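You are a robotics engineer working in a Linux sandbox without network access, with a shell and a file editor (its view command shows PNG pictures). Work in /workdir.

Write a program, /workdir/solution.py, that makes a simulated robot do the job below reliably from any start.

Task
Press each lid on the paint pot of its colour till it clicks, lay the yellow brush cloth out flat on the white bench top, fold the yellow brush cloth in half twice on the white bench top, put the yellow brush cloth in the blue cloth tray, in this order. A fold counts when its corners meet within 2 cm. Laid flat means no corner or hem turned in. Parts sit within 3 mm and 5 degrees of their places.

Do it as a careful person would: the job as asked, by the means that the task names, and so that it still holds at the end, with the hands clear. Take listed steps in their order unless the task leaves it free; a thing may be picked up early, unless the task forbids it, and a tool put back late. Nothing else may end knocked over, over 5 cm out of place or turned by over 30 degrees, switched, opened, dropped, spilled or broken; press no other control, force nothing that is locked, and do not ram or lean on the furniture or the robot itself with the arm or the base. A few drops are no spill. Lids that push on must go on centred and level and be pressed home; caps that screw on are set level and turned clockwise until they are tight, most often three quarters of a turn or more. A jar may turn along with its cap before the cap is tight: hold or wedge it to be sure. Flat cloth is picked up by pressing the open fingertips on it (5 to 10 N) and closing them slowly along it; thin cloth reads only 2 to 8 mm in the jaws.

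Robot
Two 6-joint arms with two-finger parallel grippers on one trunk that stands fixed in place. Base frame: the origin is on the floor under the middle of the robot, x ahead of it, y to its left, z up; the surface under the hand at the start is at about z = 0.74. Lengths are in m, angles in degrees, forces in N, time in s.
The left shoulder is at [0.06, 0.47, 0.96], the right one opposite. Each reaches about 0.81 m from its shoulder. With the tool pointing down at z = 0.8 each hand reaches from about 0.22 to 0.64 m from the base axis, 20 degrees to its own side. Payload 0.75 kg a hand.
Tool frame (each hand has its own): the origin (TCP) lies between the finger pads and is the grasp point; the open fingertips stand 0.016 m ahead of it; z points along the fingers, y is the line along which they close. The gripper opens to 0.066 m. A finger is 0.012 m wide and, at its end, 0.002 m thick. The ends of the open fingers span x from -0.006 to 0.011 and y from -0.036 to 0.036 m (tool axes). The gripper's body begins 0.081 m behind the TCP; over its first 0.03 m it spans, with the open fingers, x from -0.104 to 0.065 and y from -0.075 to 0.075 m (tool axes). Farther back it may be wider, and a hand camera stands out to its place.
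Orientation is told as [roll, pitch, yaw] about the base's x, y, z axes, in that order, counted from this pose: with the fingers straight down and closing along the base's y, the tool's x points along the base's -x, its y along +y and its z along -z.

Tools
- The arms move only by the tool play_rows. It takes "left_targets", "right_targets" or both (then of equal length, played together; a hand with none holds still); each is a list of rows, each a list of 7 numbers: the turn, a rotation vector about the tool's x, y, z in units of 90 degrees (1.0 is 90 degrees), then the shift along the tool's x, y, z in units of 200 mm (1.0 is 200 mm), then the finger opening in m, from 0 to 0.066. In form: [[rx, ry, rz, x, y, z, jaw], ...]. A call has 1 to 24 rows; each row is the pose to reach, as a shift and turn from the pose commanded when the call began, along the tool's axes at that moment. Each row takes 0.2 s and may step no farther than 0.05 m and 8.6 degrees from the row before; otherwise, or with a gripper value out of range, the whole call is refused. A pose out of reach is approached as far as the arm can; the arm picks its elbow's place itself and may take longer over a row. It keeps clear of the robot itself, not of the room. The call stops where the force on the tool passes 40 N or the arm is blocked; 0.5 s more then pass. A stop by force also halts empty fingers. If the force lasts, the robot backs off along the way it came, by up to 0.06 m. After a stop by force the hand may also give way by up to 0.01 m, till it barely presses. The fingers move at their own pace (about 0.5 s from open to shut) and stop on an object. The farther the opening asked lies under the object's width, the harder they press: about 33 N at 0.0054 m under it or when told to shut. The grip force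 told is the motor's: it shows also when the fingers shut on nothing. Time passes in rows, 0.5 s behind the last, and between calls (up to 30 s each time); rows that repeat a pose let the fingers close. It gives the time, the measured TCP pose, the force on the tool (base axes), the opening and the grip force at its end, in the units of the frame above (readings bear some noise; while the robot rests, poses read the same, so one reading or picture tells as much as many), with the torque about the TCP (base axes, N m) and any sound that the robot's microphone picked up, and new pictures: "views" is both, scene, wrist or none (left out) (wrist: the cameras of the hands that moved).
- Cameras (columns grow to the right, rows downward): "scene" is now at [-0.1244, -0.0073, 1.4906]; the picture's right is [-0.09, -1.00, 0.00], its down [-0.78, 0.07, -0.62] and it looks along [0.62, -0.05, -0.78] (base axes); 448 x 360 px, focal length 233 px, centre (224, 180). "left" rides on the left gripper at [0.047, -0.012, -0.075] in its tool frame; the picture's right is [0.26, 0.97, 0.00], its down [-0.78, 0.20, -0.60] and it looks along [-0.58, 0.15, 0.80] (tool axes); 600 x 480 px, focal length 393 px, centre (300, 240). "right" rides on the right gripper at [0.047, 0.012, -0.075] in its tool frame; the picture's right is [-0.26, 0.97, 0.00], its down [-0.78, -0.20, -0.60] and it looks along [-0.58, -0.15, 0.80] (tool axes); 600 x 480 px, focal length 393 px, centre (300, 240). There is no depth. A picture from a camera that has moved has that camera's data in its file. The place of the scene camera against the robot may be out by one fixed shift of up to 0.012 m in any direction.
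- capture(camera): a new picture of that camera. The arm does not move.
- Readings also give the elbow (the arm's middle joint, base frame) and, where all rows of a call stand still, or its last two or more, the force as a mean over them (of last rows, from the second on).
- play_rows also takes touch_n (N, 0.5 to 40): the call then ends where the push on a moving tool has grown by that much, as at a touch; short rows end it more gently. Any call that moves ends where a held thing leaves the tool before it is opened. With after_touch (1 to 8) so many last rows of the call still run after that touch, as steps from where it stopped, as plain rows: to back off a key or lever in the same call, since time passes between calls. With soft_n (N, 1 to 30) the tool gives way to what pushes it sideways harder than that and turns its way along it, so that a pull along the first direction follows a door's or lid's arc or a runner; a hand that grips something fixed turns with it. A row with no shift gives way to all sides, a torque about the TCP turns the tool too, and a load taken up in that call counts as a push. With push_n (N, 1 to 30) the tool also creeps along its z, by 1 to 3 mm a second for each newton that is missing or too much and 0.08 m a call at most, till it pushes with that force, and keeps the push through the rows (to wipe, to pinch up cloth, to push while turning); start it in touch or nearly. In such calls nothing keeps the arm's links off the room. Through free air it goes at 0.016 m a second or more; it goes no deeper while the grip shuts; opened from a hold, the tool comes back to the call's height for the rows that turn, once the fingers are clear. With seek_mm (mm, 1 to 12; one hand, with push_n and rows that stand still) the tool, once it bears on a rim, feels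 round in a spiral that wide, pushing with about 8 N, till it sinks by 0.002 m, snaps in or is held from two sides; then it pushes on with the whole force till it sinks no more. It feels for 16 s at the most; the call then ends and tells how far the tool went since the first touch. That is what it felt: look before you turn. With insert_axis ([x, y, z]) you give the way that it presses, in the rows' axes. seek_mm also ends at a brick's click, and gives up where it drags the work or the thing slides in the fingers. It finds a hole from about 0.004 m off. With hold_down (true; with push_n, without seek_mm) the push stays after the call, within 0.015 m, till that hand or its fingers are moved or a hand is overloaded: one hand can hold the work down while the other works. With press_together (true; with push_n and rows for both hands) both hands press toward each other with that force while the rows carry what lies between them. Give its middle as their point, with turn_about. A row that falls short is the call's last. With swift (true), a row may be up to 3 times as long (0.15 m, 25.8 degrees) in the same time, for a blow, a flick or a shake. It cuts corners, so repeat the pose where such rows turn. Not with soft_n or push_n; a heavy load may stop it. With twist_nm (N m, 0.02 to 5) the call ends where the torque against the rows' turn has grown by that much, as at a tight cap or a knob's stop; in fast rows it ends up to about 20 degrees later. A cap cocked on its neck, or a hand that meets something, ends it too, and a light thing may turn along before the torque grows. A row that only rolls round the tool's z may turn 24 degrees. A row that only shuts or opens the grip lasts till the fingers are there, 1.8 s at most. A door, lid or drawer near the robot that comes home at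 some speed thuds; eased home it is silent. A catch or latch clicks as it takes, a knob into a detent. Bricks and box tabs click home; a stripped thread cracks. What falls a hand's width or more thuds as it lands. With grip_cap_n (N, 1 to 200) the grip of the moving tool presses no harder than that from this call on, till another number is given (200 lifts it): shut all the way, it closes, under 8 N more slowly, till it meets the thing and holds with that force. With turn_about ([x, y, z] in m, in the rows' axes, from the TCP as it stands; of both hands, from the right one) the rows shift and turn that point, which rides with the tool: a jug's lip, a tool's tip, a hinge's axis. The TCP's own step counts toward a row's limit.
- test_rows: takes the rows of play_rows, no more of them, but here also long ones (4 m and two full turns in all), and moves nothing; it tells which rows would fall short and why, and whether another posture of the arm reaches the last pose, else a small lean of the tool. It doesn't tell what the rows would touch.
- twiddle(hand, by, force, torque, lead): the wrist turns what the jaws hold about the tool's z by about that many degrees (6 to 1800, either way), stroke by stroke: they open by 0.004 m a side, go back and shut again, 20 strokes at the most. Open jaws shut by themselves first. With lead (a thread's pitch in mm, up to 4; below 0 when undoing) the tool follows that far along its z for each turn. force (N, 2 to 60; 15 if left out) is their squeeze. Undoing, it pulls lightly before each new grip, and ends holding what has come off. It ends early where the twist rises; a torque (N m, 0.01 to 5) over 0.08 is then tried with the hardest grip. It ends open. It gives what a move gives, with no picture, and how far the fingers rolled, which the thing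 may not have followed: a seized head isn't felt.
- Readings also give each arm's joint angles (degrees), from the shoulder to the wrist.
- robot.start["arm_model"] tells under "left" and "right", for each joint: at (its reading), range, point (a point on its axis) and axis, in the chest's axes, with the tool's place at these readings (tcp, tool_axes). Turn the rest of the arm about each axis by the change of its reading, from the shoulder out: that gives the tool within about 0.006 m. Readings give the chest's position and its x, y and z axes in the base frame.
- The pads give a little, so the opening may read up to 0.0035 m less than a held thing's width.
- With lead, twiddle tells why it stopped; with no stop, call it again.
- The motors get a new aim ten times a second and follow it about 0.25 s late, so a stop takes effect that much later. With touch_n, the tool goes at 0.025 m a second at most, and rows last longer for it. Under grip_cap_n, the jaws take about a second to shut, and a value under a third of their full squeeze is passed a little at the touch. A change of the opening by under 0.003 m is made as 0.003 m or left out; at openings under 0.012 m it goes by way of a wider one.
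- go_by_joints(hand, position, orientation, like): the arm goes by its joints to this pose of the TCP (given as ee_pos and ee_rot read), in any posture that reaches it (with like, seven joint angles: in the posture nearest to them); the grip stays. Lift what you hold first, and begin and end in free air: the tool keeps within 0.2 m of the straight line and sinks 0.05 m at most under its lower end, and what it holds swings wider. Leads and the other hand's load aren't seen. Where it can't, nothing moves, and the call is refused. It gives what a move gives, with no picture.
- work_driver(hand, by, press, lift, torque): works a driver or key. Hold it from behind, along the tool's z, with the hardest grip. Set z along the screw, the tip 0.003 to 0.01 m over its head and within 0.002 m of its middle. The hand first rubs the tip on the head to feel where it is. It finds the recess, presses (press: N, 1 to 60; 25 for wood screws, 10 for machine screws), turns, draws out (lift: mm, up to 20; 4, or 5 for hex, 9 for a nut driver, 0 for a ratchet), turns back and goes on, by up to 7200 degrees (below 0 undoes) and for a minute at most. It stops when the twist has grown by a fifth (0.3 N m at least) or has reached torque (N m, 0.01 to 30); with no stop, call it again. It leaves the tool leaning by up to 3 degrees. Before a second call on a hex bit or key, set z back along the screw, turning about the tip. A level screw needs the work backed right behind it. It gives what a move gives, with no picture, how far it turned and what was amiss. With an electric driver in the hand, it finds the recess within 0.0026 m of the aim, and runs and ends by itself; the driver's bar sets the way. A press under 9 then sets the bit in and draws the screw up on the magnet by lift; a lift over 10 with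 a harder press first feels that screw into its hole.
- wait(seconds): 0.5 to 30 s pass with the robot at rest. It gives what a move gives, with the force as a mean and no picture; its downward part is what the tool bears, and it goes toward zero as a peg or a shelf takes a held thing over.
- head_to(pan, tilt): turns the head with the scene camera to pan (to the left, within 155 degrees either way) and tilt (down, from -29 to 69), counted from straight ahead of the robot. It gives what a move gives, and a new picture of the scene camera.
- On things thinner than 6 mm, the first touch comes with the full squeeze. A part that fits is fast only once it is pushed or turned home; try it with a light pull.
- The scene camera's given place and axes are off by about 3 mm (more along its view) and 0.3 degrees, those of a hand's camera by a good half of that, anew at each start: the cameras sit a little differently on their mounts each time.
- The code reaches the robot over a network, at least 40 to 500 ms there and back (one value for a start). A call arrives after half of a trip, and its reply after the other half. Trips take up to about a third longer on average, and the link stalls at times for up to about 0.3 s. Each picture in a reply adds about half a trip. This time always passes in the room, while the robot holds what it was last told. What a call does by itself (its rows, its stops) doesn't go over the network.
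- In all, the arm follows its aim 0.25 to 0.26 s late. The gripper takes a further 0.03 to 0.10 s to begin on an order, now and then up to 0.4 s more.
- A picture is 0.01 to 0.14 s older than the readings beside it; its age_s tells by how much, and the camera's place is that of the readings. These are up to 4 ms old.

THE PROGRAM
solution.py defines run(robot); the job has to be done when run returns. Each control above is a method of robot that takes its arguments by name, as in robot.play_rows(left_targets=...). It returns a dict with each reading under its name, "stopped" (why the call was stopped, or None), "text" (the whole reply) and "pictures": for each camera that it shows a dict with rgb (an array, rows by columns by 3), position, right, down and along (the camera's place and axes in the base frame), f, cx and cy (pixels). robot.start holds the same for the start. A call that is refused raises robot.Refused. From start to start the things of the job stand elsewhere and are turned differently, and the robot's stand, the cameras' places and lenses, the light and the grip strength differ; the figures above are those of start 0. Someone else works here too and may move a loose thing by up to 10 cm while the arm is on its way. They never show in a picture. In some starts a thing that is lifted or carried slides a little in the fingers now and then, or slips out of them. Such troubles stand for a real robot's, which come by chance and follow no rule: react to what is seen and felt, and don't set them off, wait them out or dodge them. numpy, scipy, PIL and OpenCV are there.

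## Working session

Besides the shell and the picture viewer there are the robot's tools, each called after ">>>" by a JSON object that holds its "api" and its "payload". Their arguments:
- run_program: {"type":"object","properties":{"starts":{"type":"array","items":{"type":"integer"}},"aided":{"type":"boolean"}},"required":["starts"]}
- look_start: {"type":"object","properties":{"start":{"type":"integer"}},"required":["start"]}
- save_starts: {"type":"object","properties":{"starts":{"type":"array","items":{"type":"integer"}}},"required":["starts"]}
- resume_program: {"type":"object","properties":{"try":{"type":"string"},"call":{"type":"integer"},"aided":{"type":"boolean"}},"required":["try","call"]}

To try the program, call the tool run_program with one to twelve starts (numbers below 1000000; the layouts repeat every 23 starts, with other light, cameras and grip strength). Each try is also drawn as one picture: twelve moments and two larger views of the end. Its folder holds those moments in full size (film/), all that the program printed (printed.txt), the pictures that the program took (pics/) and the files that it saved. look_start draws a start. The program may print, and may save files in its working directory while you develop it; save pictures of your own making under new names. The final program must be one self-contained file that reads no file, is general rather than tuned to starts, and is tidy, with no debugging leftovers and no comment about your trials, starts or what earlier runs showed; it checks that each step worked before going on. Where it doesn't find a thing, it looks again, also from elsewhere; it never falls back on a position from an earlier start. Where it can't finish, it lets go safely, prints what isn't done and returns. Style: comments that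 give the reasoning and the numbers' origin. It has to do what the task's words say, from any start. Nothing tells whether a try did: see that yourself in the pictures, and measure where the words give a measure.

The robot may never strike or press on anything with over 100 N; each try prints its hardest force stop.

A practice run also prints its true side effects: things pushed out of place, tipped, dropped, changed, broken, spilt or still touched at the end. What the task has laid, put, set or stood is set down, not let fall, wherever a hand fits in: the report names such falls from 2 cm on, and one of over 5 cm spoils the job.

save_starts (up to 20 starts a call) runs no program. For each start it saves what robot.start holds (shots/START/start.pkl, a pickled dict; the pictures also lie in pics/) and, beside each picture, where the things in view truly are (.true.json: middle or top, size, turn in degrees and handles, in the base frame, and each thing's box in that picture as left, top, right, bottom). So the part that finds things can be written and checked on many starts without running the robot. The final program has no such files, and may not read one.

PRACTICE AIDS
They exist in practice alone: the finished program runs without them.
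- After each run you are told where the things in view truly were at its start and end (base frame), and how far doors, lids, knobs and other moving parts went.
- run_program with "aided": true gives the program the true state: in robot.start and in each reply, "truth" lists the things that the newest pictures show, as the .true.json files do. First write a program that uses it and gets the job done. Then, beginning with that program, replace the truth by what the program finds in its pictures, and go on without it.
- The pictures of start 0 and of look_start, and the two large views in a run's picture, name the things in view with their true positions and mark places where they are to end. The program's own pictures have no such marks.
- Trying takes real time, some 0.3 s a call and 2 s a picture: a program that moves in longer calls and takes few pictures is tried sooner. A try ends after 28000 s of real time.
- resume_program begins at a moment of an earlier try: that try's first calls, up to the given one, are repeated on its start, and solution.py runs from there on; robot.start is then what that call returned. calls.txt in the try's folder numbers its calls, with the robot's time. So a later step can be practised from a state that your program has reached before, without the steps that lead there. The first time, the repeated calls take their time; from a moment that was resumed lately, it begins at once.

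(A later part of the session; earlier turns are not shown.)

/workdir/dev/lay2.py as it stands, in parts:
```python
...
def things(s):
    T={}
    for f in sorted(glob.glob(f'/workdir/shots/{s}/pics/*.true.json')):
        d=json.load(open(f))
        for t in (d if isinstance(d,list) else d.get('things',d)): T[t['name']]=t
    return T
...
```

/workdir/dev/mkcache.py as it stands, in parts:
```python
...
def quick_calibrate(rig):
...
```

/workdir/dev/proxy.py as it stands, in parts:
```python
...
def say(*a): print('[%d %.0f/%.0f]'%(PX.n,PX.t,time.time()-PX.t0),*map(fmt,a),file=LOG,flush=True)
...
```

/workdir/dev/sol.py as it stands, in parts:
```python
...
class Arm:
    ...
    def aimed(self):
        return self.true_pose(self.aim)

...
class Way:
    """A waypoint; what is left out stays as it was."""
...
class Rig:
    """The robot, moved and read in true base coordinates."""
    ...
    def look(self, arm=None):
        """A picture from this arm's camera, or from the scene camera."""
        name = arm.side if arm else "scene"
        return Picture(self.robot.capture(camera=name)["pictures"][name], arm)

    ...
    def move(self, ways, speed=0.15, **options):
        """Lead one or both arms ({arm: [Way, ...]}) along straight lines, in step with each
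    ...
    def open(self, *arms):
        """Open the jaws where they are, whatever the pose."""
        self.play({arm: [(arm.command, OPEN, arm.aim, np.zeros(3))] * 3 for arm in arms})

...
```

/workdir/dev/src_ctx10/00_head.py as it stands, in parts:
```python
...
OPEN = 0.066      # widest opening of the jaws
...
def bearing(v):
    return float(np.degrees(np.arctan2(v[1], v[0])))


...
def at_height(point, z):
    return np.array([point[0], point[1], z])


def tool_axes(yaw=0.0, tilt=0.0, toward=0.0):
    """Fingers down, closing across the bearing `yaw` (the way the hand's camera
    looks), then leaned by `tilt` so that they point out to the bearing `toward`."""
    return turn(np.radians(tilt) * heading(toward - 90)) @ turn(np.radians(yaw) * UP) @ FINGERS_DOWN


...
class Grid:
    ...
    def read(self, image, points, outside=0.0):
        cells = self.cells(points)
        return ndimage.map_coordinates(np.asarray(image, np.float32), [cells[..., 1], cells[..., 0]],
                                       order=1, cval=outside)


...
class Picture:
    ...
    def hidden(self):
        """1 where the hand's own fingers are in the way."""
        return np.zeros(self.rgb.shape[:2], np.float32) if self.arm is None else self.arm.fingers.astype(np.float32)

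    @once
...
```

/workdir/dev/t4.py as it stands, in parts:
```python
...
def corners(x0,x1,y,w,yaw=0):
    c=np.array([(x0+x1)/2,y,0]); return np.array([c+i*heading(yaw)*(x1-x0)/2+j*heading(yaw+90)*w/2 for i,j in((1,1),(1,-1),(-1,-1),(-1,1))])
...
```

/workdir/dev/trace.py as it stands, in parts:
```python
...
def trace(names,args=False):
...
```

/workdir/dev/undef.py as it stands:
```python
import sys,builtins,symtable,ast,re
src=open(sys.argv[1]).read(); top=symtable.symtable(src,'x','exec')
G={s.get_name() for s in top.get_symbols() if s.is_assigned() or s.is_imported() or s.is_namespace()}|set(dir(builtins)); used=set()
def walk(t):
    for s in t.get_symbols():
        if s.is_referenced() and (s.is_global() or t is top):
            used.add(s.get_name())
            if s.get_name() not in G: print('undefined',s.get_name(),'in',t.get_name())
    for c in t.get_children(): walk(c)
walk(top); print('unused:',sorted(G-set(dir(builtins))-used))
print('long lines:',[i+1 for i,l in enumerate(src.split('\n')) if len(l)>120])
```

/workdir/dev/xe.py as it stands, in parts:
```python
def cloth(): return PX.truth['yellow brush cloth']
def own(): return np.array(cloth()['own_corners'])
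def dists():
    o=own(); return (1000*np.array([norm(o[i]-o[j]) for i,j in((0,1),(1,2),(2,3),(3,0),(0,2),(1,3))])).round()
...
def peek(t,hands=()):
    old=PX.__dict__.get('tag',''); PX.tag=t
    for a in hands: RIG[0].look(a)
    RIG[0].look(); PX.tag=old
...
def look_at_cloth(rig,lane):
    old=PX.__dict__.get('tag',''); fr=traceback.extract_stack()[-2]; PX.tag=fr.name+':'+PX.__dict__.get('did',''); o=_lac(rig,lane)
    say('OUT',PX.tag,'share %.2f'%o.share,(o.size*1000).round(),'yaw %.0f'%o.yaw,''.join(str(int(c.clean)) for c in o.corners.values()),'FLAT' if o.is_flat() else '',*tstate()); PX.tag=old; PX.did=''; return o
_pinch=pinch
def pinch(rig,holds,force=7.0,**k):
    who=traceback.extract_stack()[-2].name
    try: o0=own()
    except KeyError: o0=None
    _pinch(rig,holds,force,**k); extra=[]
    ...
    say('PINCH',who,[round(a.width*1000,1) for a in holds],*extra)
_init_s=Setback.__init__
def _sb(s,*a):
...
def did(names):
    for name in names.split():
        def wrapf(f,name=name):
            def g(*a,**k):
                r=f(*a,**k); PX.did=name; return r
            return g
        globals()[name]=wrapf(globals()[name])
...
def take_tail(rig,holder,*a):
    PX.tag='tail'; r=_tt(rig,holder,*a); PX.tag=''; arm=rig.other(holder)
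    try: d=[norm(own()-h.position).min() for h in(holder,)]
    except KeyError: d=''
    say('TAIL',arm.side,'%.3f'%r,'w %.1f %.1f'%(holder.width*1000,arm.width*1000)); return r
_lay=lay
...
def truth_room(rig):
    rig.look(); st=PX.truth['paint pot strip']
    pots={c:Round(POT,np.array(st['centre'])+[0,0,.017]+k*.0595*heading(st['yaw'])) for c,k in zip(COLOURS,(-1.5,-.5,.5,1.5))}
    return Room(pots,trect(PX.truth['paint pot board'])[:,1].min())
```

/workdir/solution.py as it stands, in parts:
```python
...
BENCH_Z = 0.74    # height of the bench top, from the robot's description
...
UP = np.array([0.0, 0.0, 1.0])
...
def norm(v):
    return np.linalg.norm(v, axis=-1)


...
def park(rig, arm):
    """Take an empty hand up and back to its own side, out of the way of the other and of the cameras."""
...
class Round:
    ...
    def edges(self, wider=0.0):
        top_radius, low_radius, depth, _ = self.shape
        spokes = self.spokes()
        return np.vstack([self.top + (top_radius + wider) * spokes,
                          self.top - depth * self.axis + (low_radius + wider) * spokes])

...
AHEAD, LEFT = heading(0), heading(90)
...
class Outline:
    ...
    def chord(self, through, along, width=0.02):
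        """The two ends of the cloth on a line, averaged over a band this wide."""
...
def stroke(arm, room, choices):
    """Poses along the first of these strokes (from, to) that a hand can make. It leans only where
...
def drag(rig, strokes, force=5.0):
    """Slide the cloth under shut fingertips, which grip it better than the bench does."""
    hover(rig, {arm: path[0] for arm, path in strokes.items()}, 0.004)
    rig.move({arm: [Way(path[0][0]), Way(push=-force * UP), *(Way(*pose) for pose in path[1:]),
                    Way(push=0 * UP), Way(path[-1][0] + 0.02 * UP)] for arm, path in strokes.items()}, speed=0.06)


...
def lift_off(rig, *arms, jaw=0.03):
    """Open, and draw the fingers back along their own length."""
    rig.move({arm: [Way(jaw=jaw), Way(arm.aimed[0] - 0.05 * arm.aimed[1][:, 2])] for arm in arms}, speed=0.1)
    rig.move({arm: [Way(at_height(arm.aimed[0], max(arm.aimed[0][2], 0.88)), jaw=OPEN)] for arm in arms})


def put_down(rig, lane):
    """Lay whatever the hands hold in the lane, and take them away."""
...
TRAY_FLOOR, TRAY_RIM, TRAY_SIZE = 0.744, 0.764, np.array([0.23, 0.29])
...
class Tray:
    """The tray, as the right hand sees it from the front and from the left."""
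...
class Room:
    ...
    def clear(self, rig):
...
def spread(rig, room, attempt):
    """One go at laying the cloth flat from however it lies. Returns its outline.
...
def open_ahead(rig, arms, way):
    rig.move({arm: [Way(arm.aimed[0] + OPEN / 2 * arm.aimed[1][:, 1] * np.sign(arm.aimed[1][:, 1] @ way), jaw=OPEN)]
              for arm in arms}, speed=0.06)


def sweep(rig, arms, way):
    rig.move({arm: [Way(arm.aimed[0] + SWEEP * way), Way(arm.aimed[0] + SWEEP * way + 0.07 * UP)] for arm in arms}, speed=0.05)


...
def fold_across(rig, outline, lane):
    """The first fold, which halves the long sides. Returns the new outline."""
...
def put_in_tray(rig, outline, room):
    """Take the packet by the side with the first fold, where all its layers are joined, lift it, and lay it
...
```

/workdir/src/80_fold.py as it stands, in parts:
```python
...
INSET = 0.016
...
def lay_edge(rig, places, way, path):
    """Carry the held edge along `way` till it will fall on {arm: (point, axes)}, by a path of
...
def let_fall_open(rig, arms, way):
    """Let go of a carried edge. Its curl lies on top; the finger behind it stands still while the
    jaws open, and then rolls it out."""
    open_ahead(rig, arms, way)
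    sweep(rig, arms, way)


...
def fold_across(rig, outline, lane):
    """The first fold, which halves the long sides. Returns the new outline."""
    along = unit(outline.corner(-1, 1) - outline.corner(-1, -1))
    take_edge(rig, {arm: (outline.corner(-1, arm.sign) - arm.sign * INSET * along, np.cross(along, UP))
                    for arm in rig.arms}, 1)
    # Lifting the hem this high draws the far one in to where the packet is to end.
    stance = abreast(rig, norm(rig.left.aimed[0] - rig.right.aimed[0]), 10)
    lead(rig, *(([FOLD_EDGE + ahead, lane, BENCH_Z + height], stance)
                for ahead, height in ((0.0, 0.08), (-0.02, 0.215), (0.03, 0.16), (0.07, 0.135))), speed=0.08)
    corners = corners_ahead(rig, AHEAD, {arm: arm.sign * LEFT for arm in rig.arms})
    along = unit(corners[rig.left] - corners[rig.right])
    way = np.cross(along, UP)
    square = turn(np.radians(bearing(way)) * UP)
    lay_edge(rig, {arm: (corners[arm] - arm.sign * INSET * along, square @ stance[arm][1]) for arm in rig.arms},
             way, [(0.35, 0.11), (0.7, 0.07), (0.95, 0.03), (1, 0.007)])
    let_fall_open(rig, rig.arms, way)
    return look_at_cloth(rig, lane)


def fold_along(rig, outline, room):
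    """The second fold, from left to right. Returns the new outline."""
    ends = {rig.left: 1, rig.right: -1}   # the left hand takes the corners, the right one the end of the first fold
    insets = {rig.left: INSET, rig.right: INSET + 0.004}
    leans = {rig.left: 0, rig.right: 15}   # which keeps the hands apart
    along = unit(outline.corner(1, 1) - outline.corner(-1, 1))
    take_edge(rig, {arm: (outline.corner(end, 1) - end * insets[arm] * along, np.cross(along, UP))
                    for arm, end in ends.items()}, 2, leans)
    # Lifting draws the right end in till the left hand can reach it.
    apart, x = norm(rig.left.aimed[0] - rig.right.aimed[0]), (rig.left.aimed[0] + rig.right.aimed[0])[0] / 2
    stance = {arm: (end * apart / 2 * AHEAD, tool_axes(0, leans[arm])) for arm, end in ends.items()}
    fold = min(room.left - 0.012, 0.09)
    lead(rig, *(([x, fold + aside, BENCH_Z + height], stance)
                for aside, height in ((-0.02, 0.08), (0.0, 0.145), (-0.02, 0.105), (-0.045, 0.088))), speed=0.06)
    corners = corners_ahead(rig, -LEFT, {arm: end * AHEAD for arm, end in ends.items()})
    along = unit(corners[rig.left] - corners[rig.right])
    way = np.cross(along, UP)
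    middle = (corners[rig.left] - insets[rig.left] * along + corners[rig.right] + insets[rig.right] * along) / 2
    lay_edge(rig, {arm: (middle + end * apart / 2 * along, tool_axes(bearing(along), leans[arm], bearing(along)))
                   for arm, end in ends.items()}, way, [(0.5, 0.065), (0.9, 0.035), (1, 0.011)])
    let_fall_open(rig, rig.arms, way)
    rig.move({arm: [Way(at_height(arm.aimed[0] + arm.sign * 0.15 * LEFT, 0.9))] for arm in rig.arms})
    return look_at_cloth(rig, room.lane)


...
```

View /workdir/dev/a.png

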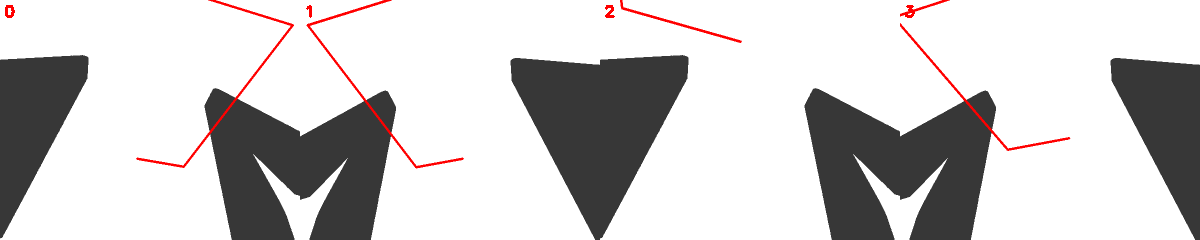

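```bash
cd /workdir; python3 - <<'E'
p='src/80_fold.py'; s=open(p).read()
a=s.index("    middle = (corners[rig.left] - insets"); b=s.index("    let_fall_open(rig, rig.arms, way)\n    rig.move({arm: [Way(at_height(arm.aimed[0] + arm.sign")
s=s[:a]+'''    places = {rig.left: corners[rig.left] - INSET * along, rig.right: corners[rig.left] - (INSET + apart) * along}
    lay_edge(rig, {arm: (places[arm], tool_axes(bearing(along), leans[arm], bearing(along))) for arm in rig.arms},
             way, [(0.5, 0.065), (0.9, 0.035), (1, 0.011)])
'''+s[b:]
open(p,'w').write(s)
p='src/00_head.py'; s=open(p).read()
s=s.replace('''        """1 where the hand's own fingers are in the way."""
        return np.zeros(self.rgb.shape[:2], np.float32) if self.arm is None else self.arm.fingers.astype(np.float32)
''','''        """1 where the hand's own open fingers are in the way."""
        if self.arm is None or self.width < OPEN / 2:
            return np.zeros(self.rgb.shape[:2], np.float32)
        return self.arm.fingers.astype(np.float32)
''')
open(p,'w').write(s)
s=open('dev/xe.py').read()
a=s.index("_pinch=pinch"); b=s.index("_init_s=Setback")
s=s[:a]+'''_pinch=pinch
def pinch(rig,holds,force=7.0,**k):
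    who=traceback.extract_stack()[-2].name
    _pinch(rig,holds,force,**k); say('PINCH',who,[round(a.width*1000,1) for a in holds])
'''+s[b:]
s=s.replace('''    say('TAIL',arm.side,'%.3f'%r,''','''    PX.tag='taken'; rig.look(arm); PX.tag=''
    say('TAIL',arm.side,a[0],'%.3f'%r,''')
s+='''
_go=Rig.go
def _go2(s,arm,*a,**k):
    if traceback.extract_stack()[-2].name=='take_tail' and k.get('jaw')==0.0: PX.tag='lowered'; s.look(arm)
    _go(s,arm,*a,**k)
Rig.go=_go2
'''
open('dev/xe.py','w').write(s)
E
grep -n "hidden()\|\.width" src/2*.py src/3*.py src/4*.py | head -20; grep -n "def park" -A12 src/*.py | head -30; cat dev/trace.py; cat dev/mkcache.py | cut -c1-220 | head -30; python3 -c "
s=open('/workdir/dev/cache.py').read()
print('\n'.join(l[:160] for l in s.split('\n')))"
```

```text
src/30_round.py:50:        return np.r_[np.ones(len(spokes), bool), facing > 0.08] & inside & (sample(picture.hidden(), pixels) < 0.5)
src/30_round.py:164:    seen = np.array([(picture.from_above(1 - picture.hidden(), LID_GRID, level) > 0.99) & (ray[..., 2] < -0.55)
src/40_lids.py:87:    return arm.jaw < 0.04 and abs(arm.width - 2 * LID[0]) < 0.003
src/20_calib.py:104:def park(rig, arm):
src/20_calib.py-105-    """Take an empty hand up and back to its own side, out of the way of the other and of the cameras."""
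src/20_calib.py-106-    place = np.array([0.32, 0.42 * arm.sign, 1.02])
src/20_calib.py-107-    if norm(arm.aimed[0] - place) > 0.001:
src/20_calib.py-108-        with suppress(Setback):
src/20_calib.py-109-            rig.rise(arm, 0.9)
src/20_calib.py-110-        rig.swing(arm, place, tool_axes())
src/20_calib.py-111-
src/20_calib.py-112-
src/20_calib.py-113-def look_from(rig, arm, poses):
src/20_calib.py-114-    """Pictures from those of the poses that the hand can get to."""
src/20_calib.py-115-    pictures = []
src/20_calib.py-116-    rig.rise(arm, 0.9)
def short(r):
    if isinstance(r,Round): return '<%s top %s tilt %.0f s%.2f>'%('lid' if r.shape is LID else 'pot',fmt(r.top),r.tilt,r.score)
    if isinstance(r,dict): return '{'+' '.join('%s:%s'%(getattr(k,'side',k),short(v)) for k,v in r.items())+'}'
    if isinstance(r,(tuple,list)): return '('+' '.join(short(x) for x in r[:8])+')'
    if isinstance(r,np.ndarray) and r.size>12: return 'arr'
    if isinstance(r,Arm): return r.side
    if isinstance(r,Picture): return 'pic%d'%r.n
    s=fmt(r); return '.' if s.startswith('<') else s
def trace(names,args=False):
    for name in names.split():
        def wrapf(f,name=name):
            def g(*a,**k):
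                old=PX.__dict__.get('tag',''); PX.tag=name
                if args: say(name+'<-',short(a[1:]))
                r=f(*a,**k); PX.tag=old; say(name,'->',short(r)); return r
            return g
        globals()[name]=wrapf(globals()[name])
def truth_line(*names):
    try:
        RIG[0].look(); say('TRUTH',*[(n,PX.truth[n]['centre'],PX.truth[n].get('tilt')) for n in names if n in PX.truth])
    except Exception as e: say('no truth',e)
# caches calibration results by start (development only)
import pickle,glob,zlib,base64,numpy as np
C={}
for f in sorted(glob.glob('/workdir/runs/*/log.pkl')):
    if int(f.split('/')[-2][:3])<11: continue
    d=pickle.load(open(f,'rb'))
    if d.get('n0',0) or not d.get('arms') or d['arms']['left'][1] is None: continue
    key=tuple(np.round(d['start']['left_joint angles']+d['start']['right_joint angles'],1).tolist())
    C[f.split('/')[-2].split('_')[1]]=(key,{s:(e,w,np.packbits(m)) for s,(e,w,m) in d['arms'].items()})
print(sorted(C))
open('/workdir/dev/cache.py','w').write('CAL=%r\n'%base64.b85encode(zlib.compress(pickle.dumps(C)))+'''
def quick_calibrate(rig):
    import base64,zlib
    C=pickle.loads(zlib.decompress(base64.b85decode(CAL))); s=rig.robot.start
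    me=np.array(s['left_joint angles']+s['right_joint angles'])
    name,(key,arms)=min(C.items(),key=lambda kv:norm(np.array(kv[1][0])-me))
    if norm(np.array(key)-me)>0.25: return calibrate(rig)
    say('cached',name); PX.name=name
    for a in rig.arms:
        a.error,a.white,m=arms[a.side]; a.fingers=np.unpackbits(m).reshape(480,600)>0
    for a in rig.arms: rig.swing(a,[0.32,0.42*a.sign,1.02],tool_axes())
''')
CAL=b'c%1Cr3%n#nbujQ52OP!y99Km{L_3Pgt{Ox@1YdQtSGdAuS6z{ZipmPh1yOXlEBGMYVwT;jSMf1KBqpq{NFEv^Q9}})@_|N_m`{zb#8_&gpYJh59c7&P?!4=9`gYZ+(=)wT=l5f|)6@N*?&|6@J>6B+$wAk

def quick_calibrate(rig):
    import base64,zlib
    C=pickle.loads(zlib.decompress(base64.b85decode(CAL))); s=rig.robot.start
    me=np.array(s['left_joint angles']+s['right_joint angles'])
    name,(key,arms)=min(C.items(),key=lambda kv:norm(np.array(kv[1][0])-me))
    if norm(np.array(key)-me)>0.25: return calibrate(rig)
    say('cached',name); PX.name=name
    for a in rig.arms:
        a.error,a.white,m=arms[a.side]; a.fingers=np.unpackbits(m).reshape(480,600)>0
    for a in rig.arms: rig.swing(a,[0.32,0.42*a.sign,1.02],tool_axes())
```

```bash
cd /workdir/dev; python3 - <<'E'
from lay2 import things
T={s:things(s)['cloth tray']['top'][:2] for s in range(23)}
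open('xf.py','w').write('TRAYS=%r\n'%T+'''
def layout(): return min(TRAYS,key=lambda s:norm(np.array(TRAYS[s])-PX.truth['cloth tray']['top'][:2]))
F={}
def mm(v): return (np.asarray(v)*1000).round().astype(int)
def note(t,hands=()):
    """corner offsets, in mm along x, y and height"""
    peek(t,hands); o=own(); I=F['I']; z=mm(o[I,2]-BENCH_Z)
    if F['stage']==1: say('F1',t,'L',mm(o[I[0]]-o[I[1]])[:2],'R',mm(o[I[2]]-o[I[3]])[:2],'z',z,'far',mm(o[I[1]][:2]),mm(o[I[3]][:2]))
    else: say('F2',t,*[mm(o[I[k]]-o[I[3]])[:2] for k in range(3)],'z',z,'max',dists().max(),'at',mm(o[I[3]][:2]),'open',cloth()['lies_open'],'top',cloth()['top_z'])
def begin_folds():
    peek('flat'); o=own(); c=o-o.mean(0)
    F['I']=[int(np.argmax(c@[e,s,0])) for e,s in((-1,1),(1,1),(-1,-1),(1,-1))]; F['stage']=1   # top L, bottom L, top R, bottom R
_te=take_edge
def take_edge(rig,edges,*a):
    o0=own(); _te(rig,edges,*a); peek('pinched',edges); o=own()[F['I']]
    for arm,(p,w) in edges.items():
        near=norm(o-arm.position)<.09
        say('EDGE',arm.side,'from tip (in,aside,up)',*[mm((c-arm.position)@np.array([w,np.cross(UP,w),UP]).T) for c in o[near]])
    say('   moved',*[mm(v)[:2] for v in (own()-o0)[F['I']]])
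_ca=corners_ahead
def corners_ahead(rig,way,ends):
    PX.tag='ahead'; c=_ca(rig,way,ends); PX.tag=''; o=own()[F['I']]
    say('AHEAD',*[mm(v[:2]) for v in c.values()],'true',*[mm(v[:2]) for v in (o[[1,3]] if F['stage']==1 else o[2:])]); return c
def let_fall_open(rig,arms,way):
    note('held',arms); say('   tips',*[mm(a.position-BENCH_Z*UP) for a in arms]); open_ahead(rig,arms,way); note('opened',arms); sweep(rig,arms,way)
''')
E
cat > x20.py <<'E'
trace('')
did('fold_across fold_along')
def fold_single(rig,outline,room):
    arm=rig.right; park(rig,rig.left)
    r,l=outline.chord(outline.points.mean(0),outline.across,.06); way=outline.across
    take_edge(rig,{arm:(r,way)},2)
    lay_edge(rig,{arm:(l,tool_axes(outline.yaw))},way,[(0.15,0.045),(0.35,0.08),(0.55,0.095),(0.75,0.08),(0.92,0.045),(1,0.011)])
    let_fall_open(rig,[arm],way)
    return look_at_cloth(rig,room.lane)
def tow(rig,outline,room,ahead):
    arm,tray=rig.right,room.tray; park(rig,rig.left); way=-outline.across
    edge=outline.chord(outline.points.mean(0)+ahead*outline.ahead,way,0.04)[1]
    take_edge(rig,{arm:(edge,-way)},4)
    start,end=at_height(arm.aimed[0],0),at_height(tray.middle+0.028*tray.rightward+ahead*np.cross(UP,tray.rightward),0); span=norm(end-start)
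    points=[start,start+0.3*span*way,end-0.45*span*tray.rightward,end]; ways=[]
    for t in np.linspace(0,1,11)[1:]:
        place=np.array([(1-t)**3,3*t*(1-t)**2,3*t*t*(1-t),t**3])@points; course=np.array([(1-t)**2,2*t*(1-t),t*t])@np.diff(points,axis=0)
        ways.append(Way(at_height(place,np.interp(norm(end-place),[0,0.05],[TRAY_FLOOR+0.012,TRAY_RIM+0.03])),tool_axes(bearing(course)+90)))
    rig.move({arm:ways[:6]},speed=.06); note('towing'); rig.move({arm:ways[6:]},speed=0.06); note('towed')
    open_ahead(rig,[arm],tray.rightward); lift_off(rig,arm,jaw=OPEN); room.tray=Tray(rig)
def correct(rig,room,force):
    o=own()[F['I']]; strokes={}
    for arm,t,b in((rig.left,o[0],o[1]),(rig.right,o[2],o[3])):
        e=at_height(b-t,0)
        if .008<norm(e)<.045 and t[2]<.755:
            p=t-.025*AHEAD-arm.sign*.025*LEFT; strokes[arm]=stroke(arm,room,[(p,p+e)])
    if strokes: say('CORRECT',[a.side for a in strokes],force); drag(rig,strokes,force); o=look_at_cloth(rig,room.lane); note('corrected'); return o
def main(robot):
    global PIN
    CAP[0]=2050
    rig=Rig(robot); quick_calibrate(rig); room=truth_room(rig); k=layout()
    PIN,second,third,force={0:(.052,2,'hang',3),1:(.04,2,'K',6),2:(.052,2,'K',3),5:(.052,1,'fold',6),6:(.04,2,'hang',3),9:(.052,2,'hang',6),11:(.04,1,'fold',3),
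        12:(.052,2,'K',6),14:(.052,2,'hang',3),15:(.052,1,'fold',6),16:(.04,2,'hang',3),22:(.052,2,'K',6)}[k]
    say('VARIANT',k,PIN,second,third,force)
    for attempt in range(9):
        try:
            room.clear(rig); o=spread(rig,room,attempt); break
        except Setback: put_down(rig,room.lane)
    begin_folds()
    o=fold_across(rig,o,room.lane); note('folded')
    with suppress(Setback): o=correct(rig,room,force) or o
    F['stage']=2
    o=(fold_along if second==2 else fold_single)(rig,o,room); note('folded')
    try:
        if third=='hang': put_in_tray(rig,o,room)
        else: tow(rig,o,room,.06 if third=='K' else 0)
    finally: note('in tray')
E
cd ..; python3 dev/mkcache.py; ./build.sh dev/trace.py dev/cache.py dev/xe.py dev/xf.py dev/x20.py; python3 dev/undef.py solution.py
```

```text
['start0', 'start1', 'start10', 'start13', 'start14', 'start15', 'start16', 'start19', 'start2', 'start20', 'start21', 'start22', 'start3', 'start5', 'start7', 'start8', 'start9']
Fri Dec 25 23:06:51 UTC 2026
unused: ['JOB', 'builtins', 'os', 'resumed', 'tag', 'towing', 'truth_line']
long lines: [316, 877, 1476, 1928, 2067, 2080, 2083, 2089, 2096, 2097, 2098, 2105, 2133, 2135, 2155, 2179, 2182, 2183, 2190, 2214, 2219, 2227, 2235, 2236, 2239, 2245, 2250, 2252, 2259, 2266, 2269, 2270, 2279, 2284]
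```

>>> {"api": "run_program", "payload": {"starts": [0,1,2,5,6,9,11,12,14,15,16,22], "aided": true}}

```text
start 0: the program ran to its end; ended at 890 s after 451 calls; force stops 0; side effects: brush cloth is still touched; picture: runs/028_start0/film.png
truly, at the start (base frame, m): paint pot strip middle [0.441, 0.382, 0.765], turned -73.0 degrees; blue pot lid middle [0.354, 0.2, 0.754], turned 95.0 degrees; green pot lid middle [0.365, 0.109, 0.754], turned -119.0 degrees; red pot lid middle [0.316, 0.373, 0.751], turned 53.0 degrees; black pot lid middle [0.347, 0.267, 0.754], turned 95.0 degrees; yellow brush cloth middle [0.495, -0.048, 0.763], its own corners [[0.417, -0.129, 0.741], [0.49, -0.067, 0.741], [0.587, 0.026, 0.747], [0.415, -0.086, 0.757]], 22% lying open; white bench top top [0.6, -0.23, 0.74], turned -90.0 degrees; cloth tray top [0.457, -0.447, 0.744], turned -116.0 degrees; paint pot board middle [0.395, 0.238, 0.744], turned -85.0 degrees
truly, at the end (base frame, m): paint pot strip middle [0.441, 0.382, 0.765], turned -73.0 degrees; blue pot lid middle [0.354, 0.2, 0.754], turned 95.0 degrees; green pot lid middle [0.365, 0.109, 0.754], turned -119.0 degrees; red pot lid middle [0.316, 0.373, 0.751], turned 53.0 degrees; black pot lid middle [0.347, 0.267, 0.754], turned 95.0 degrees; yellow brush cloth middle [0.419, -0.039, 1.107], its own corners [[0.434, -0.011, 1.182], [0.458, -0.072, 0.939], [0.424, -0.073, 0.887], [0.461, -0.036, 1.163]], 10% lying open; white bench top top [0.6, -0.23, 0.74], turned -90.0 degrees; cloth tray top [0.457, -0.447, 0.744], turned -116.0 degrees; paint pot board middle [0.395, 0.238, 0.744], turned -85.0 degrees; blue cloth tray middle [0.457, -0.447, 0.752], turned -116.0 degrees
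dev time cap

start 1: the program ran to its end; ended at 506 s after 244 calls; force stops 0; side effects: none; picture: runs/028_start1/film.png
truly, at the start (base frame, m): paint pot strip middle [0.415, 0.245, 0.766], turned -88.0 degrees; blue pot lid middle [0.326, 0.188, 0.754], turned 130.0 degrees; green pot lid middle [0.283, 0.111, 0.751], turned -8.0 degrees; red pot lid middle [0.313, 0.384, 0.751], turned 33.0 degrees; black pot lid middle [0.302, 0.278, 0.754], turned 169.0 degrees; yellow brush cloth middle [0.441, -0.131, 0.762], its own corners [[0.371, -0.217, 0.745], [0.437, -0.145, 0.741], [0.508, -0.043, 0.741], [0.352, -0.172, 0.753]], 21% lying open; white bench top top [0.6, -0.23, 0.74], turned -90.0 degrees; cloth tray top [0.461, -0.383, 0.744], turned -103.0 degrees; paint pot board middle [0.37, 0.243, 0.744], turned -88.0 degrees; blue cloth tray middle [0.461, -0.383, 0.752], turned -103.0 degrees
truly, at the end (base frame, m): paint pot strip middle [0.415, 0.245, 0.766], turned -88.0 degrees; blue pot lid middle [0.326, 0.188, 0.754], turned 130.0 degrees; green pot lid middle [0.283, 0.112, 0.751], turned -7.0 degrees; red pot lid middle [0.313, 0.384, 0.751], turned 33.0 degrees; black pot lid middle [0.302, 0.278, 0.754], turned 169.0 degrees; yellow brush cloth middle [0.422, -0.109, 0.744], its own corners [[0.512, -0.26, 0.741], [0.457, -0.228, 0.744], [0.506, 0.019, 0.756], [0.51, 0.01, 0.741]], 47% lying open; white bench top top [0.6, -0.23, 0.74], turned -90.0 degrees; cloth tray top [0.452, -0.421, 0.744], turned -103.0 degrees; paint pot board middle [0.37, 0.243, 0.744], turned -88.0 degrees; blue cloth tray middle [0.452, -0.421, 0.752], turned -103.0 degrees
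<run_path>.Setback: the hands would touch each other

start 2: the program ran to its end; ended at 1002 s after 480 calls; force stops 0; side effects: brush cloth is still touched; picture: runs/028_start2/film.png
truly, at the start (base frame, m): paint pot strip middle [0.428, 0.344, 0.766], turned -94.0 degrees; blue pot lid middle [0.278, 0.209, 0.754], turned 9.0 degrees; green pot lid middle [0.33, 0.284, 0.754], turned 89.0 degrees; red pot lid middle [0.317, 0.375, 0.753], turned -51.0 degrees; black pot lid middle [0.385, 0.122, 0.754], turned 164.0 degrees; yellow brush cloth middle [0.47, -0.113, 0.763], its own corners [[0.386, -0.194, 0.742], [0.472, -0.141, 0.741], [0.557, -0.053, 0.741], [0.376, -0.109, 0.75]], 23% lying open; white bench top top [0.6, -0.23, 0.74], turned -90.0 degrees; cloth tray top [0.418, -0.507, 0.744], turned -78.0 degrees; paint pot board middle [0.361, 0.234, 0.744], turned -96.0 degrees
truly, at the end (base frame, m): paint pot strip middle [0.428, 0.344, 0.766], turned -94.0 degrees; blue pot lid middle [0.278, 0.209, 0.754], turned 9.0 degrees; green pot lid middle [0.33, 0.284, 0.754], turned 89.0 degrees; red pot lid middle [0.317, 0.374, 0.753], turned -51.0 degrees; black pot lid middle [0.385, 0.122, 0.754], turned 164.0 degrees; yellow brush cloth middle [0.406, -0.087, 0.755], its own corners [[0.595, -0.242, 0.741], [0.268, -0.218, 0.784], [0.281, 0.069, 0.789], [0.568, 0.02, 0.741]], 80% lying open; white bench top top [0.6, -0.23, 0.74], turned -90.0 degrees; cloth tray top [0.418, -0.507, 0.744], turned -78.0 degrees; paint pot board middle [0.361, 0.234, 0.744], turned -96.0 degrees; blue cloth tray middle [0.418, -0.507, 0.752], turned -78.0 degrees
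dev time cap

start 5: the program ran to its end; ended at 456 s after 212 calls; force stops 0; side effects: brush cloth is still touched; picture: runs/028_start5/film.png
truly, at the start (base frame, m): paint pot strip middle [0.426, 0.234, 0.766], turned -88.0 degrees; blue pot lid middle [0.309, 0.18, 0.754], turned 90.0 degrees; green pot lid middle [0.31, 0.107, 0.752], turned 35.0 degrees; red pot lid middle [0.35, 0.344, 0.754], turned 146.0 degrees; black pot lid middle [0.335, 0.264, 0.754], turned 92.0 degrees; yellow brush cloth middle [0.437, -0.137, 0.761], its own corners [[0.36, -0.217, 0.749], [0.459, -0.159, 0.741], [0.505, -0.061, 0.741], [0.34, -0.154, 0.746]], 23% lying open; white bench top top [0.6, -0.23, 0.74], turned -90.0 degrees; cloth tray top [0.449, -0.436, 0.744], turned -90.0 degrees; paint pot board middle [0.381, 0.232, 0.744], turned -88.0 degrees
truly, at the end (base frame, m): paint pot strip middle [0.426, 0.234, 0.766], turned -88.0 degrees; blue pot lid middle [0.309, 0.18, 0.754], turned 90.0 degrees; green pot lid middle [0.31, 0.107, 0.752], turned 35.0 degrees; red pot lid middle [0.35, 0.344, 0.754], turned 146.0 degrees; black pot lid middle [0.335, 0.264, 0.754], turned 92.0 degrees; yellow brush cloth middle [0.272, -0.575, 0.756], its own corners [[0.299, -0.451, 0.742], [0.314, -0.765, 0.77], [0.231, -0.541, 0.741], [0.176, -0.378, 0.751]], 30% lying open; white bench top top [0.6, -0.23, 0.74], turned -90.0 degrees; cloth tray top [0.461, -0.49, 0.744], turned -75.0 degrees; paint pot board middle [0.381, 0.232, 0.744], turned -88.0 degrees; blue cloth tray middle [0.461, -0.49, 0.752], turned -75.0 degrees
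<run_path>.Setback: the cloth isn't in the fingers

start 6: the program ran to its end; ended at 833 s after 428 calls; force stops 0; side effects: none; picture: runs/028_start6/film.png
truly, at the start (base frame, m): paint pot strip middle [0.396, 0.242, 0.766], turned -87.0 degrees; blue pot lid middle [0.308, 0.204, 0.754], turned 93.0 degrees; green pot lid middle [0.315, 0.095, 0.751], turned -37.0 degrees; red pot lid middle [0.278, 0.362, 0.754], turned 68.0 degrees; black pot lid middle [0.304, 0.272, 0.754], turned 93.0 degrees; yellow brush cloth middle [0.481, -0.093, 0.763], its own corners [[0.381, -0.157, 0.75], [0.492, -0.104, 0.741], [0.528, -0.017, 0.741], [0.378, -0.1, 0.741]], 22% lying open; white bench top top [0.6, -0.23, 0.74], turned -90.0 degrees; cloth tray top [0.447, -0.472, 0.744], turned -66.0 degrees; paint pot board middle [0.351, 0.24, 0.744], turned -87.0 degrees
truly, at the end (base frame, m): paint pot strip middle [0.396, 0.242, 0.766], turned -87.0 degrees; blue pot lid middle [0.308, 0.204, 0.754], turned 93.0 degrees; green pot lid middle [0.315, 0.095, 0.751], turned -37.0 degrees; red pot lid middle [0.278, 0.362, 0.754], turned 68.0 degrees; black pot lid middle [0.304, 0.272, 0.754], turned 93.0 degrees; yellow brush cloth middle [0.466, -0.08, 0.741], its own corners [[0.267, -0.233, 0.741], [0.683, -0.215, 0.741], [0.666, 0.076, 0.744], [0.252, 0.058, 0.741]], 100% lying open; white bench top top [0.6, -0.23, 0.74], turned -90.0 degrees; cloth tray top [0.447, -0.472, 0.744], turned -66.0 degrees; paint pot board middle [0.351, 0.24, 0.744], turned -87.0 degrees; blue cloth tray middle [0.447, -0.472, 0.752], turned -66.0 degrees
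<run_path>.Setback: the cloth is out of reach

start 9: the program ran to its end; ended at 639 s after 341 calls; force stops 0; side effects: none; picture: runs/028_start9/film.png
truly, at the start (base frame, m): paint pot strip middle [0.409, 0.333, 0.766], turned -92.0 degrees; blue pot lid middle [0.3, 0.222, 0.754], turned -128.0 degrees; green pot lid middle [0.293, 0.149, 0.752], turned -167.0 degrees; red pot lid middle [0.287, 0.357, 0.751], turned 94.0 degrees; black pot lid middle [0.34, 0.295, 0.754], turned 90.0 degrees; yellow brush cloth middle [0.452, -0.032, 0.764], its own corners [[0.368, -0.106, 0.741], [0.451, -0.045, 0.741], [0.52, 0.058, 0.741], [0.35, -0.055, 0.741]], 20% lying open; white bench top top [0.6, -0.23, 0.74], turned -90.0 degrees; cloth tray top [0.421, -0.414, 0.744], turned -85.0 degrees; paint pot board middle [0.385, 0.26, 0.744], turned -90.0 degrees
truly, at the end (base frame, m): paint pot strip middle [0.409, 0.333, 0.766], turned -92.0 degrees; blue pot lid middle [0.3, 0.222, 0.754], turned -128.0 degrees; green pot lid middle [0.293, 0.149, 0.752], turned -167.0 degrees; red pot lid middle [0.287, 0.357, 0.751], turned 94.0 degrees; black pot lid middle [0.34, 0.295, 0.754], turned 90.0 degrees; yellow brush cloth middle [0.41, -0.097, 0.748], its own corners [[0.499, -0.219, 0.746], [0.483, -0.21, 0.763], [0.456, -0.086, 0.758], [0.499, 0.072, 0.743]], 44% lying open; white bench top top [0.6, -0.23, 0.74], turned -90.0 degrees; cloth tray top [0.421, -0.414, 0.744], turned -85.0 degrees; paint pot board middle [0.385, 0.26, 0.744], turned -90.0 degrees; blue cloth tray middle [0.421, -0.414, 0.752], turned -85.0 degrees
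<run_path>.Setback: the hands would touch each other

start 11: the program ran to its end; ended at 454 s after 247 calls; force stops 0; side effects: none; picture: runs/028_start11/film.png
truly, at the start (base frame, m): paint pot strip middle [0.423, 0.255, 0.766], turned 89.0 degrees; blue pot lid middle [0.281, 0.1, 0.751], turned -78.0 degrees; green pot lid middle [0.353, 0.101, 0.754], turned -89.0 degrees; red pot lid middle [0.31, 0.375, 0.751], turned 111.0 degrees; black pot lid middle [0.284, 0.267, 0.754], turned -50.0 degrees; yellow brush cloth middle [0.457, -0.088, 0.762], its own corners [[0.377, -0.17, 0.745], [0.474, -0.104, 0.741], [0.532, -0.009, 0.741], [0.395, -0.103, 0.761]], 24% lying open; white bench top top [0.6, -0.23, 0.74], turned -90.0 degrees; cloth tray top [0.461, -0.425, 0.744], turned -93.0 degrees; paint pot board middle [0.358, 0.237, 0.744], turned -82.0 degrees
truly, at the end (base frame, m): paint pot strip middle [0.423, 0.255, 0.766], turned 89.0 degrees; blue pot lid middle [0.281, 0.1, 0.751], turned -78.0 degrees; green pot lid middle [0.353, 0.101, 0.754], turned -89.0 degrees; red pot lid middle [0.31, 0.375, 0.751], turned 111.0 degrees; black pot lid middle [0.284, 0.267, 0.754], turned -50.0 degrees; yellow brush cloth middle [0.454, -0.402, 0.752], its own corners [[0.555, -0.344, 0.745], [0.493, -0.35, 0.75], [0.536, -0.339, 0.749], [0.553, -0.339, 0.745]], 26% lying open; white bench top top [0.6, -0.23, 0.74], turned -90.0 degrees; cloth tray top [0.461, -0.425, 0.744], turned -93.0 degrees; paint pot board middle [0.358, 0.237, 0.744], turned -82.0 degrees; blue cloth tray middle [0.461, -0.425, 0.752], turned -93.0 degrees

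start 12: the program ran to its end; ended at 945 s after 441 calls; force stops 0; side effects: brush cloth is still touched; picture: runs/028_start12/film.png
truly, at the start (base frame, m): paint pot strip middle [0.413, 0.337, 0.766], turned 93.0 degrees; blue pot lid middle [0.344, 0.267, 0.754], turned 39.0 degrees; green pot lid middle [0.356, 0.13, 0.754], turned -127.0 degrees; red pot lid middle [0.277, 0.351, 0.754], turned 132.0 degrees; black pot lid middle [0.45, 0.157, 0.754], turned -163.0 degrees; yellow brush cloth middle [0.444, -0.067, 0.758], its own corners [[0.359, -0.143, 0.741], [0.433, -0.085, 0.741], [0.505, 0.021, 0.741], [0.309, -0.038, 0.741]], 27% lying open; white bench top top [0.6, -0.23, 0.74], turned -90.0 degrees; cloth tray top [0.441, -0.393, 0.744], turned -83.0 degrees; paint pot board middle [0.362, 0.25, 0.744], turned -86.0 degrees; blue cloth tray middle [0.441, -0.393, 0.752], turned -83.0 degrees
truly, at the end (base frame, m): paint pot strip middle [0.413, 0.337, 0.766], turned 93.0 degrees; blue pot lid middle [0.344, 0.267, 0.754], turned 39.0 degrees; green pot lid middle [0.356, 0.13, 0.754], turned -127.0 degrees; red pot lid middle [0.277, 0.351, 0.754], turned 132.0 degrees; black pot lid middle [0.45, 0.157, 0.754], turned -163.0 degrees; yellow brush cloth middle [0.471, -0.062, 0.806], its own corners [[0.478, -0.194, 0.826], [0.484, 0.058, 0.788], [0.478, 0.079, 0.817], [0.483, -0.183, 0.835]], 20% lying open; cloth tray top [0.441, -0.393, 0.744], turned -83.0 degrees; blue cloth tray middle [0.441, -0.393, 0.752], turned -83.0 degrees; paint pot board middle [0.362, 0.25, 0.744], turned -86.0 degrees
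dev time cap

start 14: the program ran to its end; ended at 300 s after 136 calls; force stops 0; side effects: brush cloth is still touched; picture: runs/028_start14/film.png
truly, at the start (base frame, m): paint pot strip middle [0.447, 0.351, 0.766], turned 83.0 degrees; blue pot lid middle [0.34, 0.212, 0.754], turned 90.0 degrees; green pot lid middle [0.341, 0.144, 0.754], turned 90.0 degrees; red pot lid middle [0.447, 0.161, 0.754], turned 44.0 degrees; black pot lid middle [0.34, 0.28, 0.754], turned 90.0 degrees; yellow brush cloth middle [0.505, -0.092, 0.765], its own corners [[0.442, -0.18, 0.744], [0.517, -0.102, 0.741], [0.56, -0.021, 0.741], [0.42, -0.057, 0.741]], 20% lying open; white bench top top [0.6, -0.23, 0.74], turned -90.0 degrees; cloth tray top [0.419, -0.444, 0.744], turned -104.0 degrees; paint pot board middle [0.385, 0.246, 0.744], turned -90.0 degrees
truly, at the end (base frame, m): paint pot strip middle [0.447, 0.351, 0.766], turned 83.0 degrees; red pot lid middle [0.432, 0.213, 0.754], turned 19.0 degrees; black pot lid middle [0.379, 0.394, 0.75], turned 18.0 degrees; yellow brush cloth middle [0.313, 0.347, 0.754], its own corners [[0.389, 0.239, 0.75], [0.326, 0.549, 0.736], [0.255, 0.307, 0.741], [0.228, 0.134, 0.741]], 38% lying open; cloth tray top [0.419, -0.444, 0.744], turned -104.0 degrees; blue cloth tray middle [0.419, -0.444, 0.752], turned -104.0 degrees; paint pot board middle [0.385, 0.246, 0.744], turned -90.0 degrees
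<run_path>.Setback: the cloth isn't in the fingers

start 15: the program ran to its end; ended at 504 s after 272 calls; force stops 0; side effects: brush cloth is still touched; picture: runs/028_start15/film.png
truly, at the start (base frame, m): paint pot strip middle [0.457, 0.332, 0.764], turned 96.0 degrees; blue pot lid middle [0.271, 0.199, 0.753], turned -78.0 degrees; green pot lid middle [0.344, 0.152, 0.754], turned 94.0 degrees; red pot lid middle [0.329, 0.351, 0.754], turned 130.0 degrees; black pot lid middle [0.316, 0.268, 0.754], turned 91.0 degrees; yellow brush cloth middle [0.457, -0.088, 0.762], its own corners [[0.377, -0.17, 0.745], [0.474, -0.104, 0.741], [0.532, -0.009, 0.741], [0.395, -0.103, 0.761]], 24% lying open; white bench top top [0.6, -0.23, 0.74], turned -90.0 degrees; cloth tray top [0.428, -0.404, 0.744], turned -100.0 degrees; paint pot board middle [0.362, 0.235, 0.744], turned -89.0 degrees
truly, at the end (base frame, m): paint pot strip middle [0.457, 0.332, 0.764], turned 96.0 degrees; blue pot lid middle [0.271, 0.199, 0.753], turned -78.0 degrees; green pot lid middle [0.344, 0.152, 0.754], turned 94.0 degrees; red pot lid middle [0.329, 0.351, 0.754], turned 130.0 degrees; black pot lid middle [0.316, 0.268, 0.754], turned 91.0 degrees; yellow brush cloth middle [0.401, -0.508, 0.76], its own corners [[0.531, -0.505, 0.745], [0.412, -0.585, 0.78], [0.3, -0.479, 0.77], [0.301, -0.369, 0.761]], 26% lying open; white bench top top [0.6, -0.23, 0.74], turned -90.0 degrees; cloth tray top [0.428, -0.409, 0.744], turned -101.0 degrees; blue cloth tray middle [0.428, -0.409, 0.752], turned -101.0 degrees; paint pot board middle [0.362, 0.235, 0.744], turned -89.0 degrees
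<run_path>.Setback: a pose is out of reach

start 16: the program ran to its end; ended at 754 s after 346 calls; force stops 0; side effects: brush cloth is still touched; picture: runs/028_start16/film.png
truly, at the start (base frame, m): paint pot strip middle [0.462, 0.214, 0.764], turned -90.0 degrees; blue pot lid middle [0.333, 0.217, 0.754], turned 61.0 degrees; green pot lid middle [0.388, 0.369, 0.754], turned -153.0 degrees; red pot lid middle [0.294, 0.376, 0.752], turned 138.0 degrees; black pot lid middle [0.325, 0.297, 0.754], turned 12.0 degrees; yellow brush cloth middle [0.457, -0.088, 0.762], its own corners [[0.377, -0.17, 0.745], [0.474, -0.104, 0.741], [0.532, -0.009, 0.741], [0.395, -0.103, 0.761]], 24% lying open; white bench top top [0.6, -0.23, 0.74], turned -90.0 degrees; cloth tray top [0.439, -0.505, 0.744], turned -104.0 degrees; paint pot board middle [0.364, 0.241, 0.744], turned -86.0 degrees
truly, at the end (base frame, m): paint pot strip middle [0.462, 0.214, 0.764], turned -90.0 degrees; blue pot lid middle [0.333, 0.217, 0.754], turned 61.0 degrees; green pot lid middle [0.388, 0.369, 0.754], turned -153.0 degrees; red pot lid middle [0.294, 0.376, 0.752], turned 138.0 degrees; black pot lid middle [0.325, 0.297, 0.754], turned 12.0 degrees; yellow brush cloth middle [0.383, -0.129, 0.773], its own corners [[0.535, -0.234, 0.749], [0.339, -0.295, 0.87], [0.35, -0.009, 0.854], [0.486, 0.044, 0.751]], 51% lying open; white bench top top [0.6, -0.23, 0.74], turned -90.0 degrees; cloth tray top [0.439, -0.505, 0.744], turned -104.0 degrees; blue cloth tray middle [0.439, -0.505, 0.752], turned -104.0 degrees; paint pot board middle [0.364, 0.241, 0.744], turned -86.0 degrees
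ed in row 12 (right hand): the arm was blocked; the commanded pose is now the measured one

start 22: the program ran to its end; ended at 686 s after 332 calls; force stops 0; side effects: brush cloth is still touched; picture: runs/028_start22/film.png
truly, at the start (base frame, m): paint pot strip middle [0.456, 0.234, 0.764], turned -81.0 degrees; blue pot lid middle [0.317, 0.209, 0.754], turned 94.0 degrees; green pot lid middle [0.361, 0.108, 0.752], turned -127.0 degrees; red pot lid middle [0.307, 0.344, 0.754], turned 94.0 degrees; black pot lid middle [0.278, 0.14, 0.753], turned -110.0 degrees; yellow brush cloth middle [0.457, -0.088, 0.762], its own corners [[0.377, -0.17, 0.745], [0.474, -0.104, 0.741], [0.532, -0.009, 0.741], [0.395, -0.103, 0.761]], 24% lying open; white bench top top [0.6, -0.23, 0.74], turned -90.0 degrees; cloth tray top [0.421, -0.439, 0.744], turned -93.0 degrees; paint pot board middle [0.359, 0.246, 0.744], turned -86.0 degrees
truly, at the end (base frame, m): paint pot strip middle [0.456, 0.234, 0.764], turned -81.0 degrees; blue pot lid middle [0.317, 0.209, 0.754], turned 94.0 degrees; green pot lid middle [0.377, 0.109, 0.752], turned -119.0 degrees; red pot lid middle [0.307, 0.344, 0.754], turned 94.0 degrees; black pot lid middle [0.278, 0.14, 0.753], turned -110.0 degrees; yellow brush cloth middle [0.378, -0.2, 0.751], its own corners [[0.552, -0.25, 0.741], [0.34, -0.396, 0.753], [0.298, -0.135, 0.767], [0.424, 0.016, 0.741]], 51% lying open; white bench top top [0.6, -0.23, 0.74], turned -90.0 degrees; cloth tray top [0.421, -0.439, 0.744], turned -93.0 degrees; paint pot board middle [0.359, 0.246, 0.744], turned -86.0 degrees; blue cloth tray middle [0.421, -0.439, 0.752], turned -93.0 degrees
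<run_path>.Setback: the cloth isn't in the fingers
```

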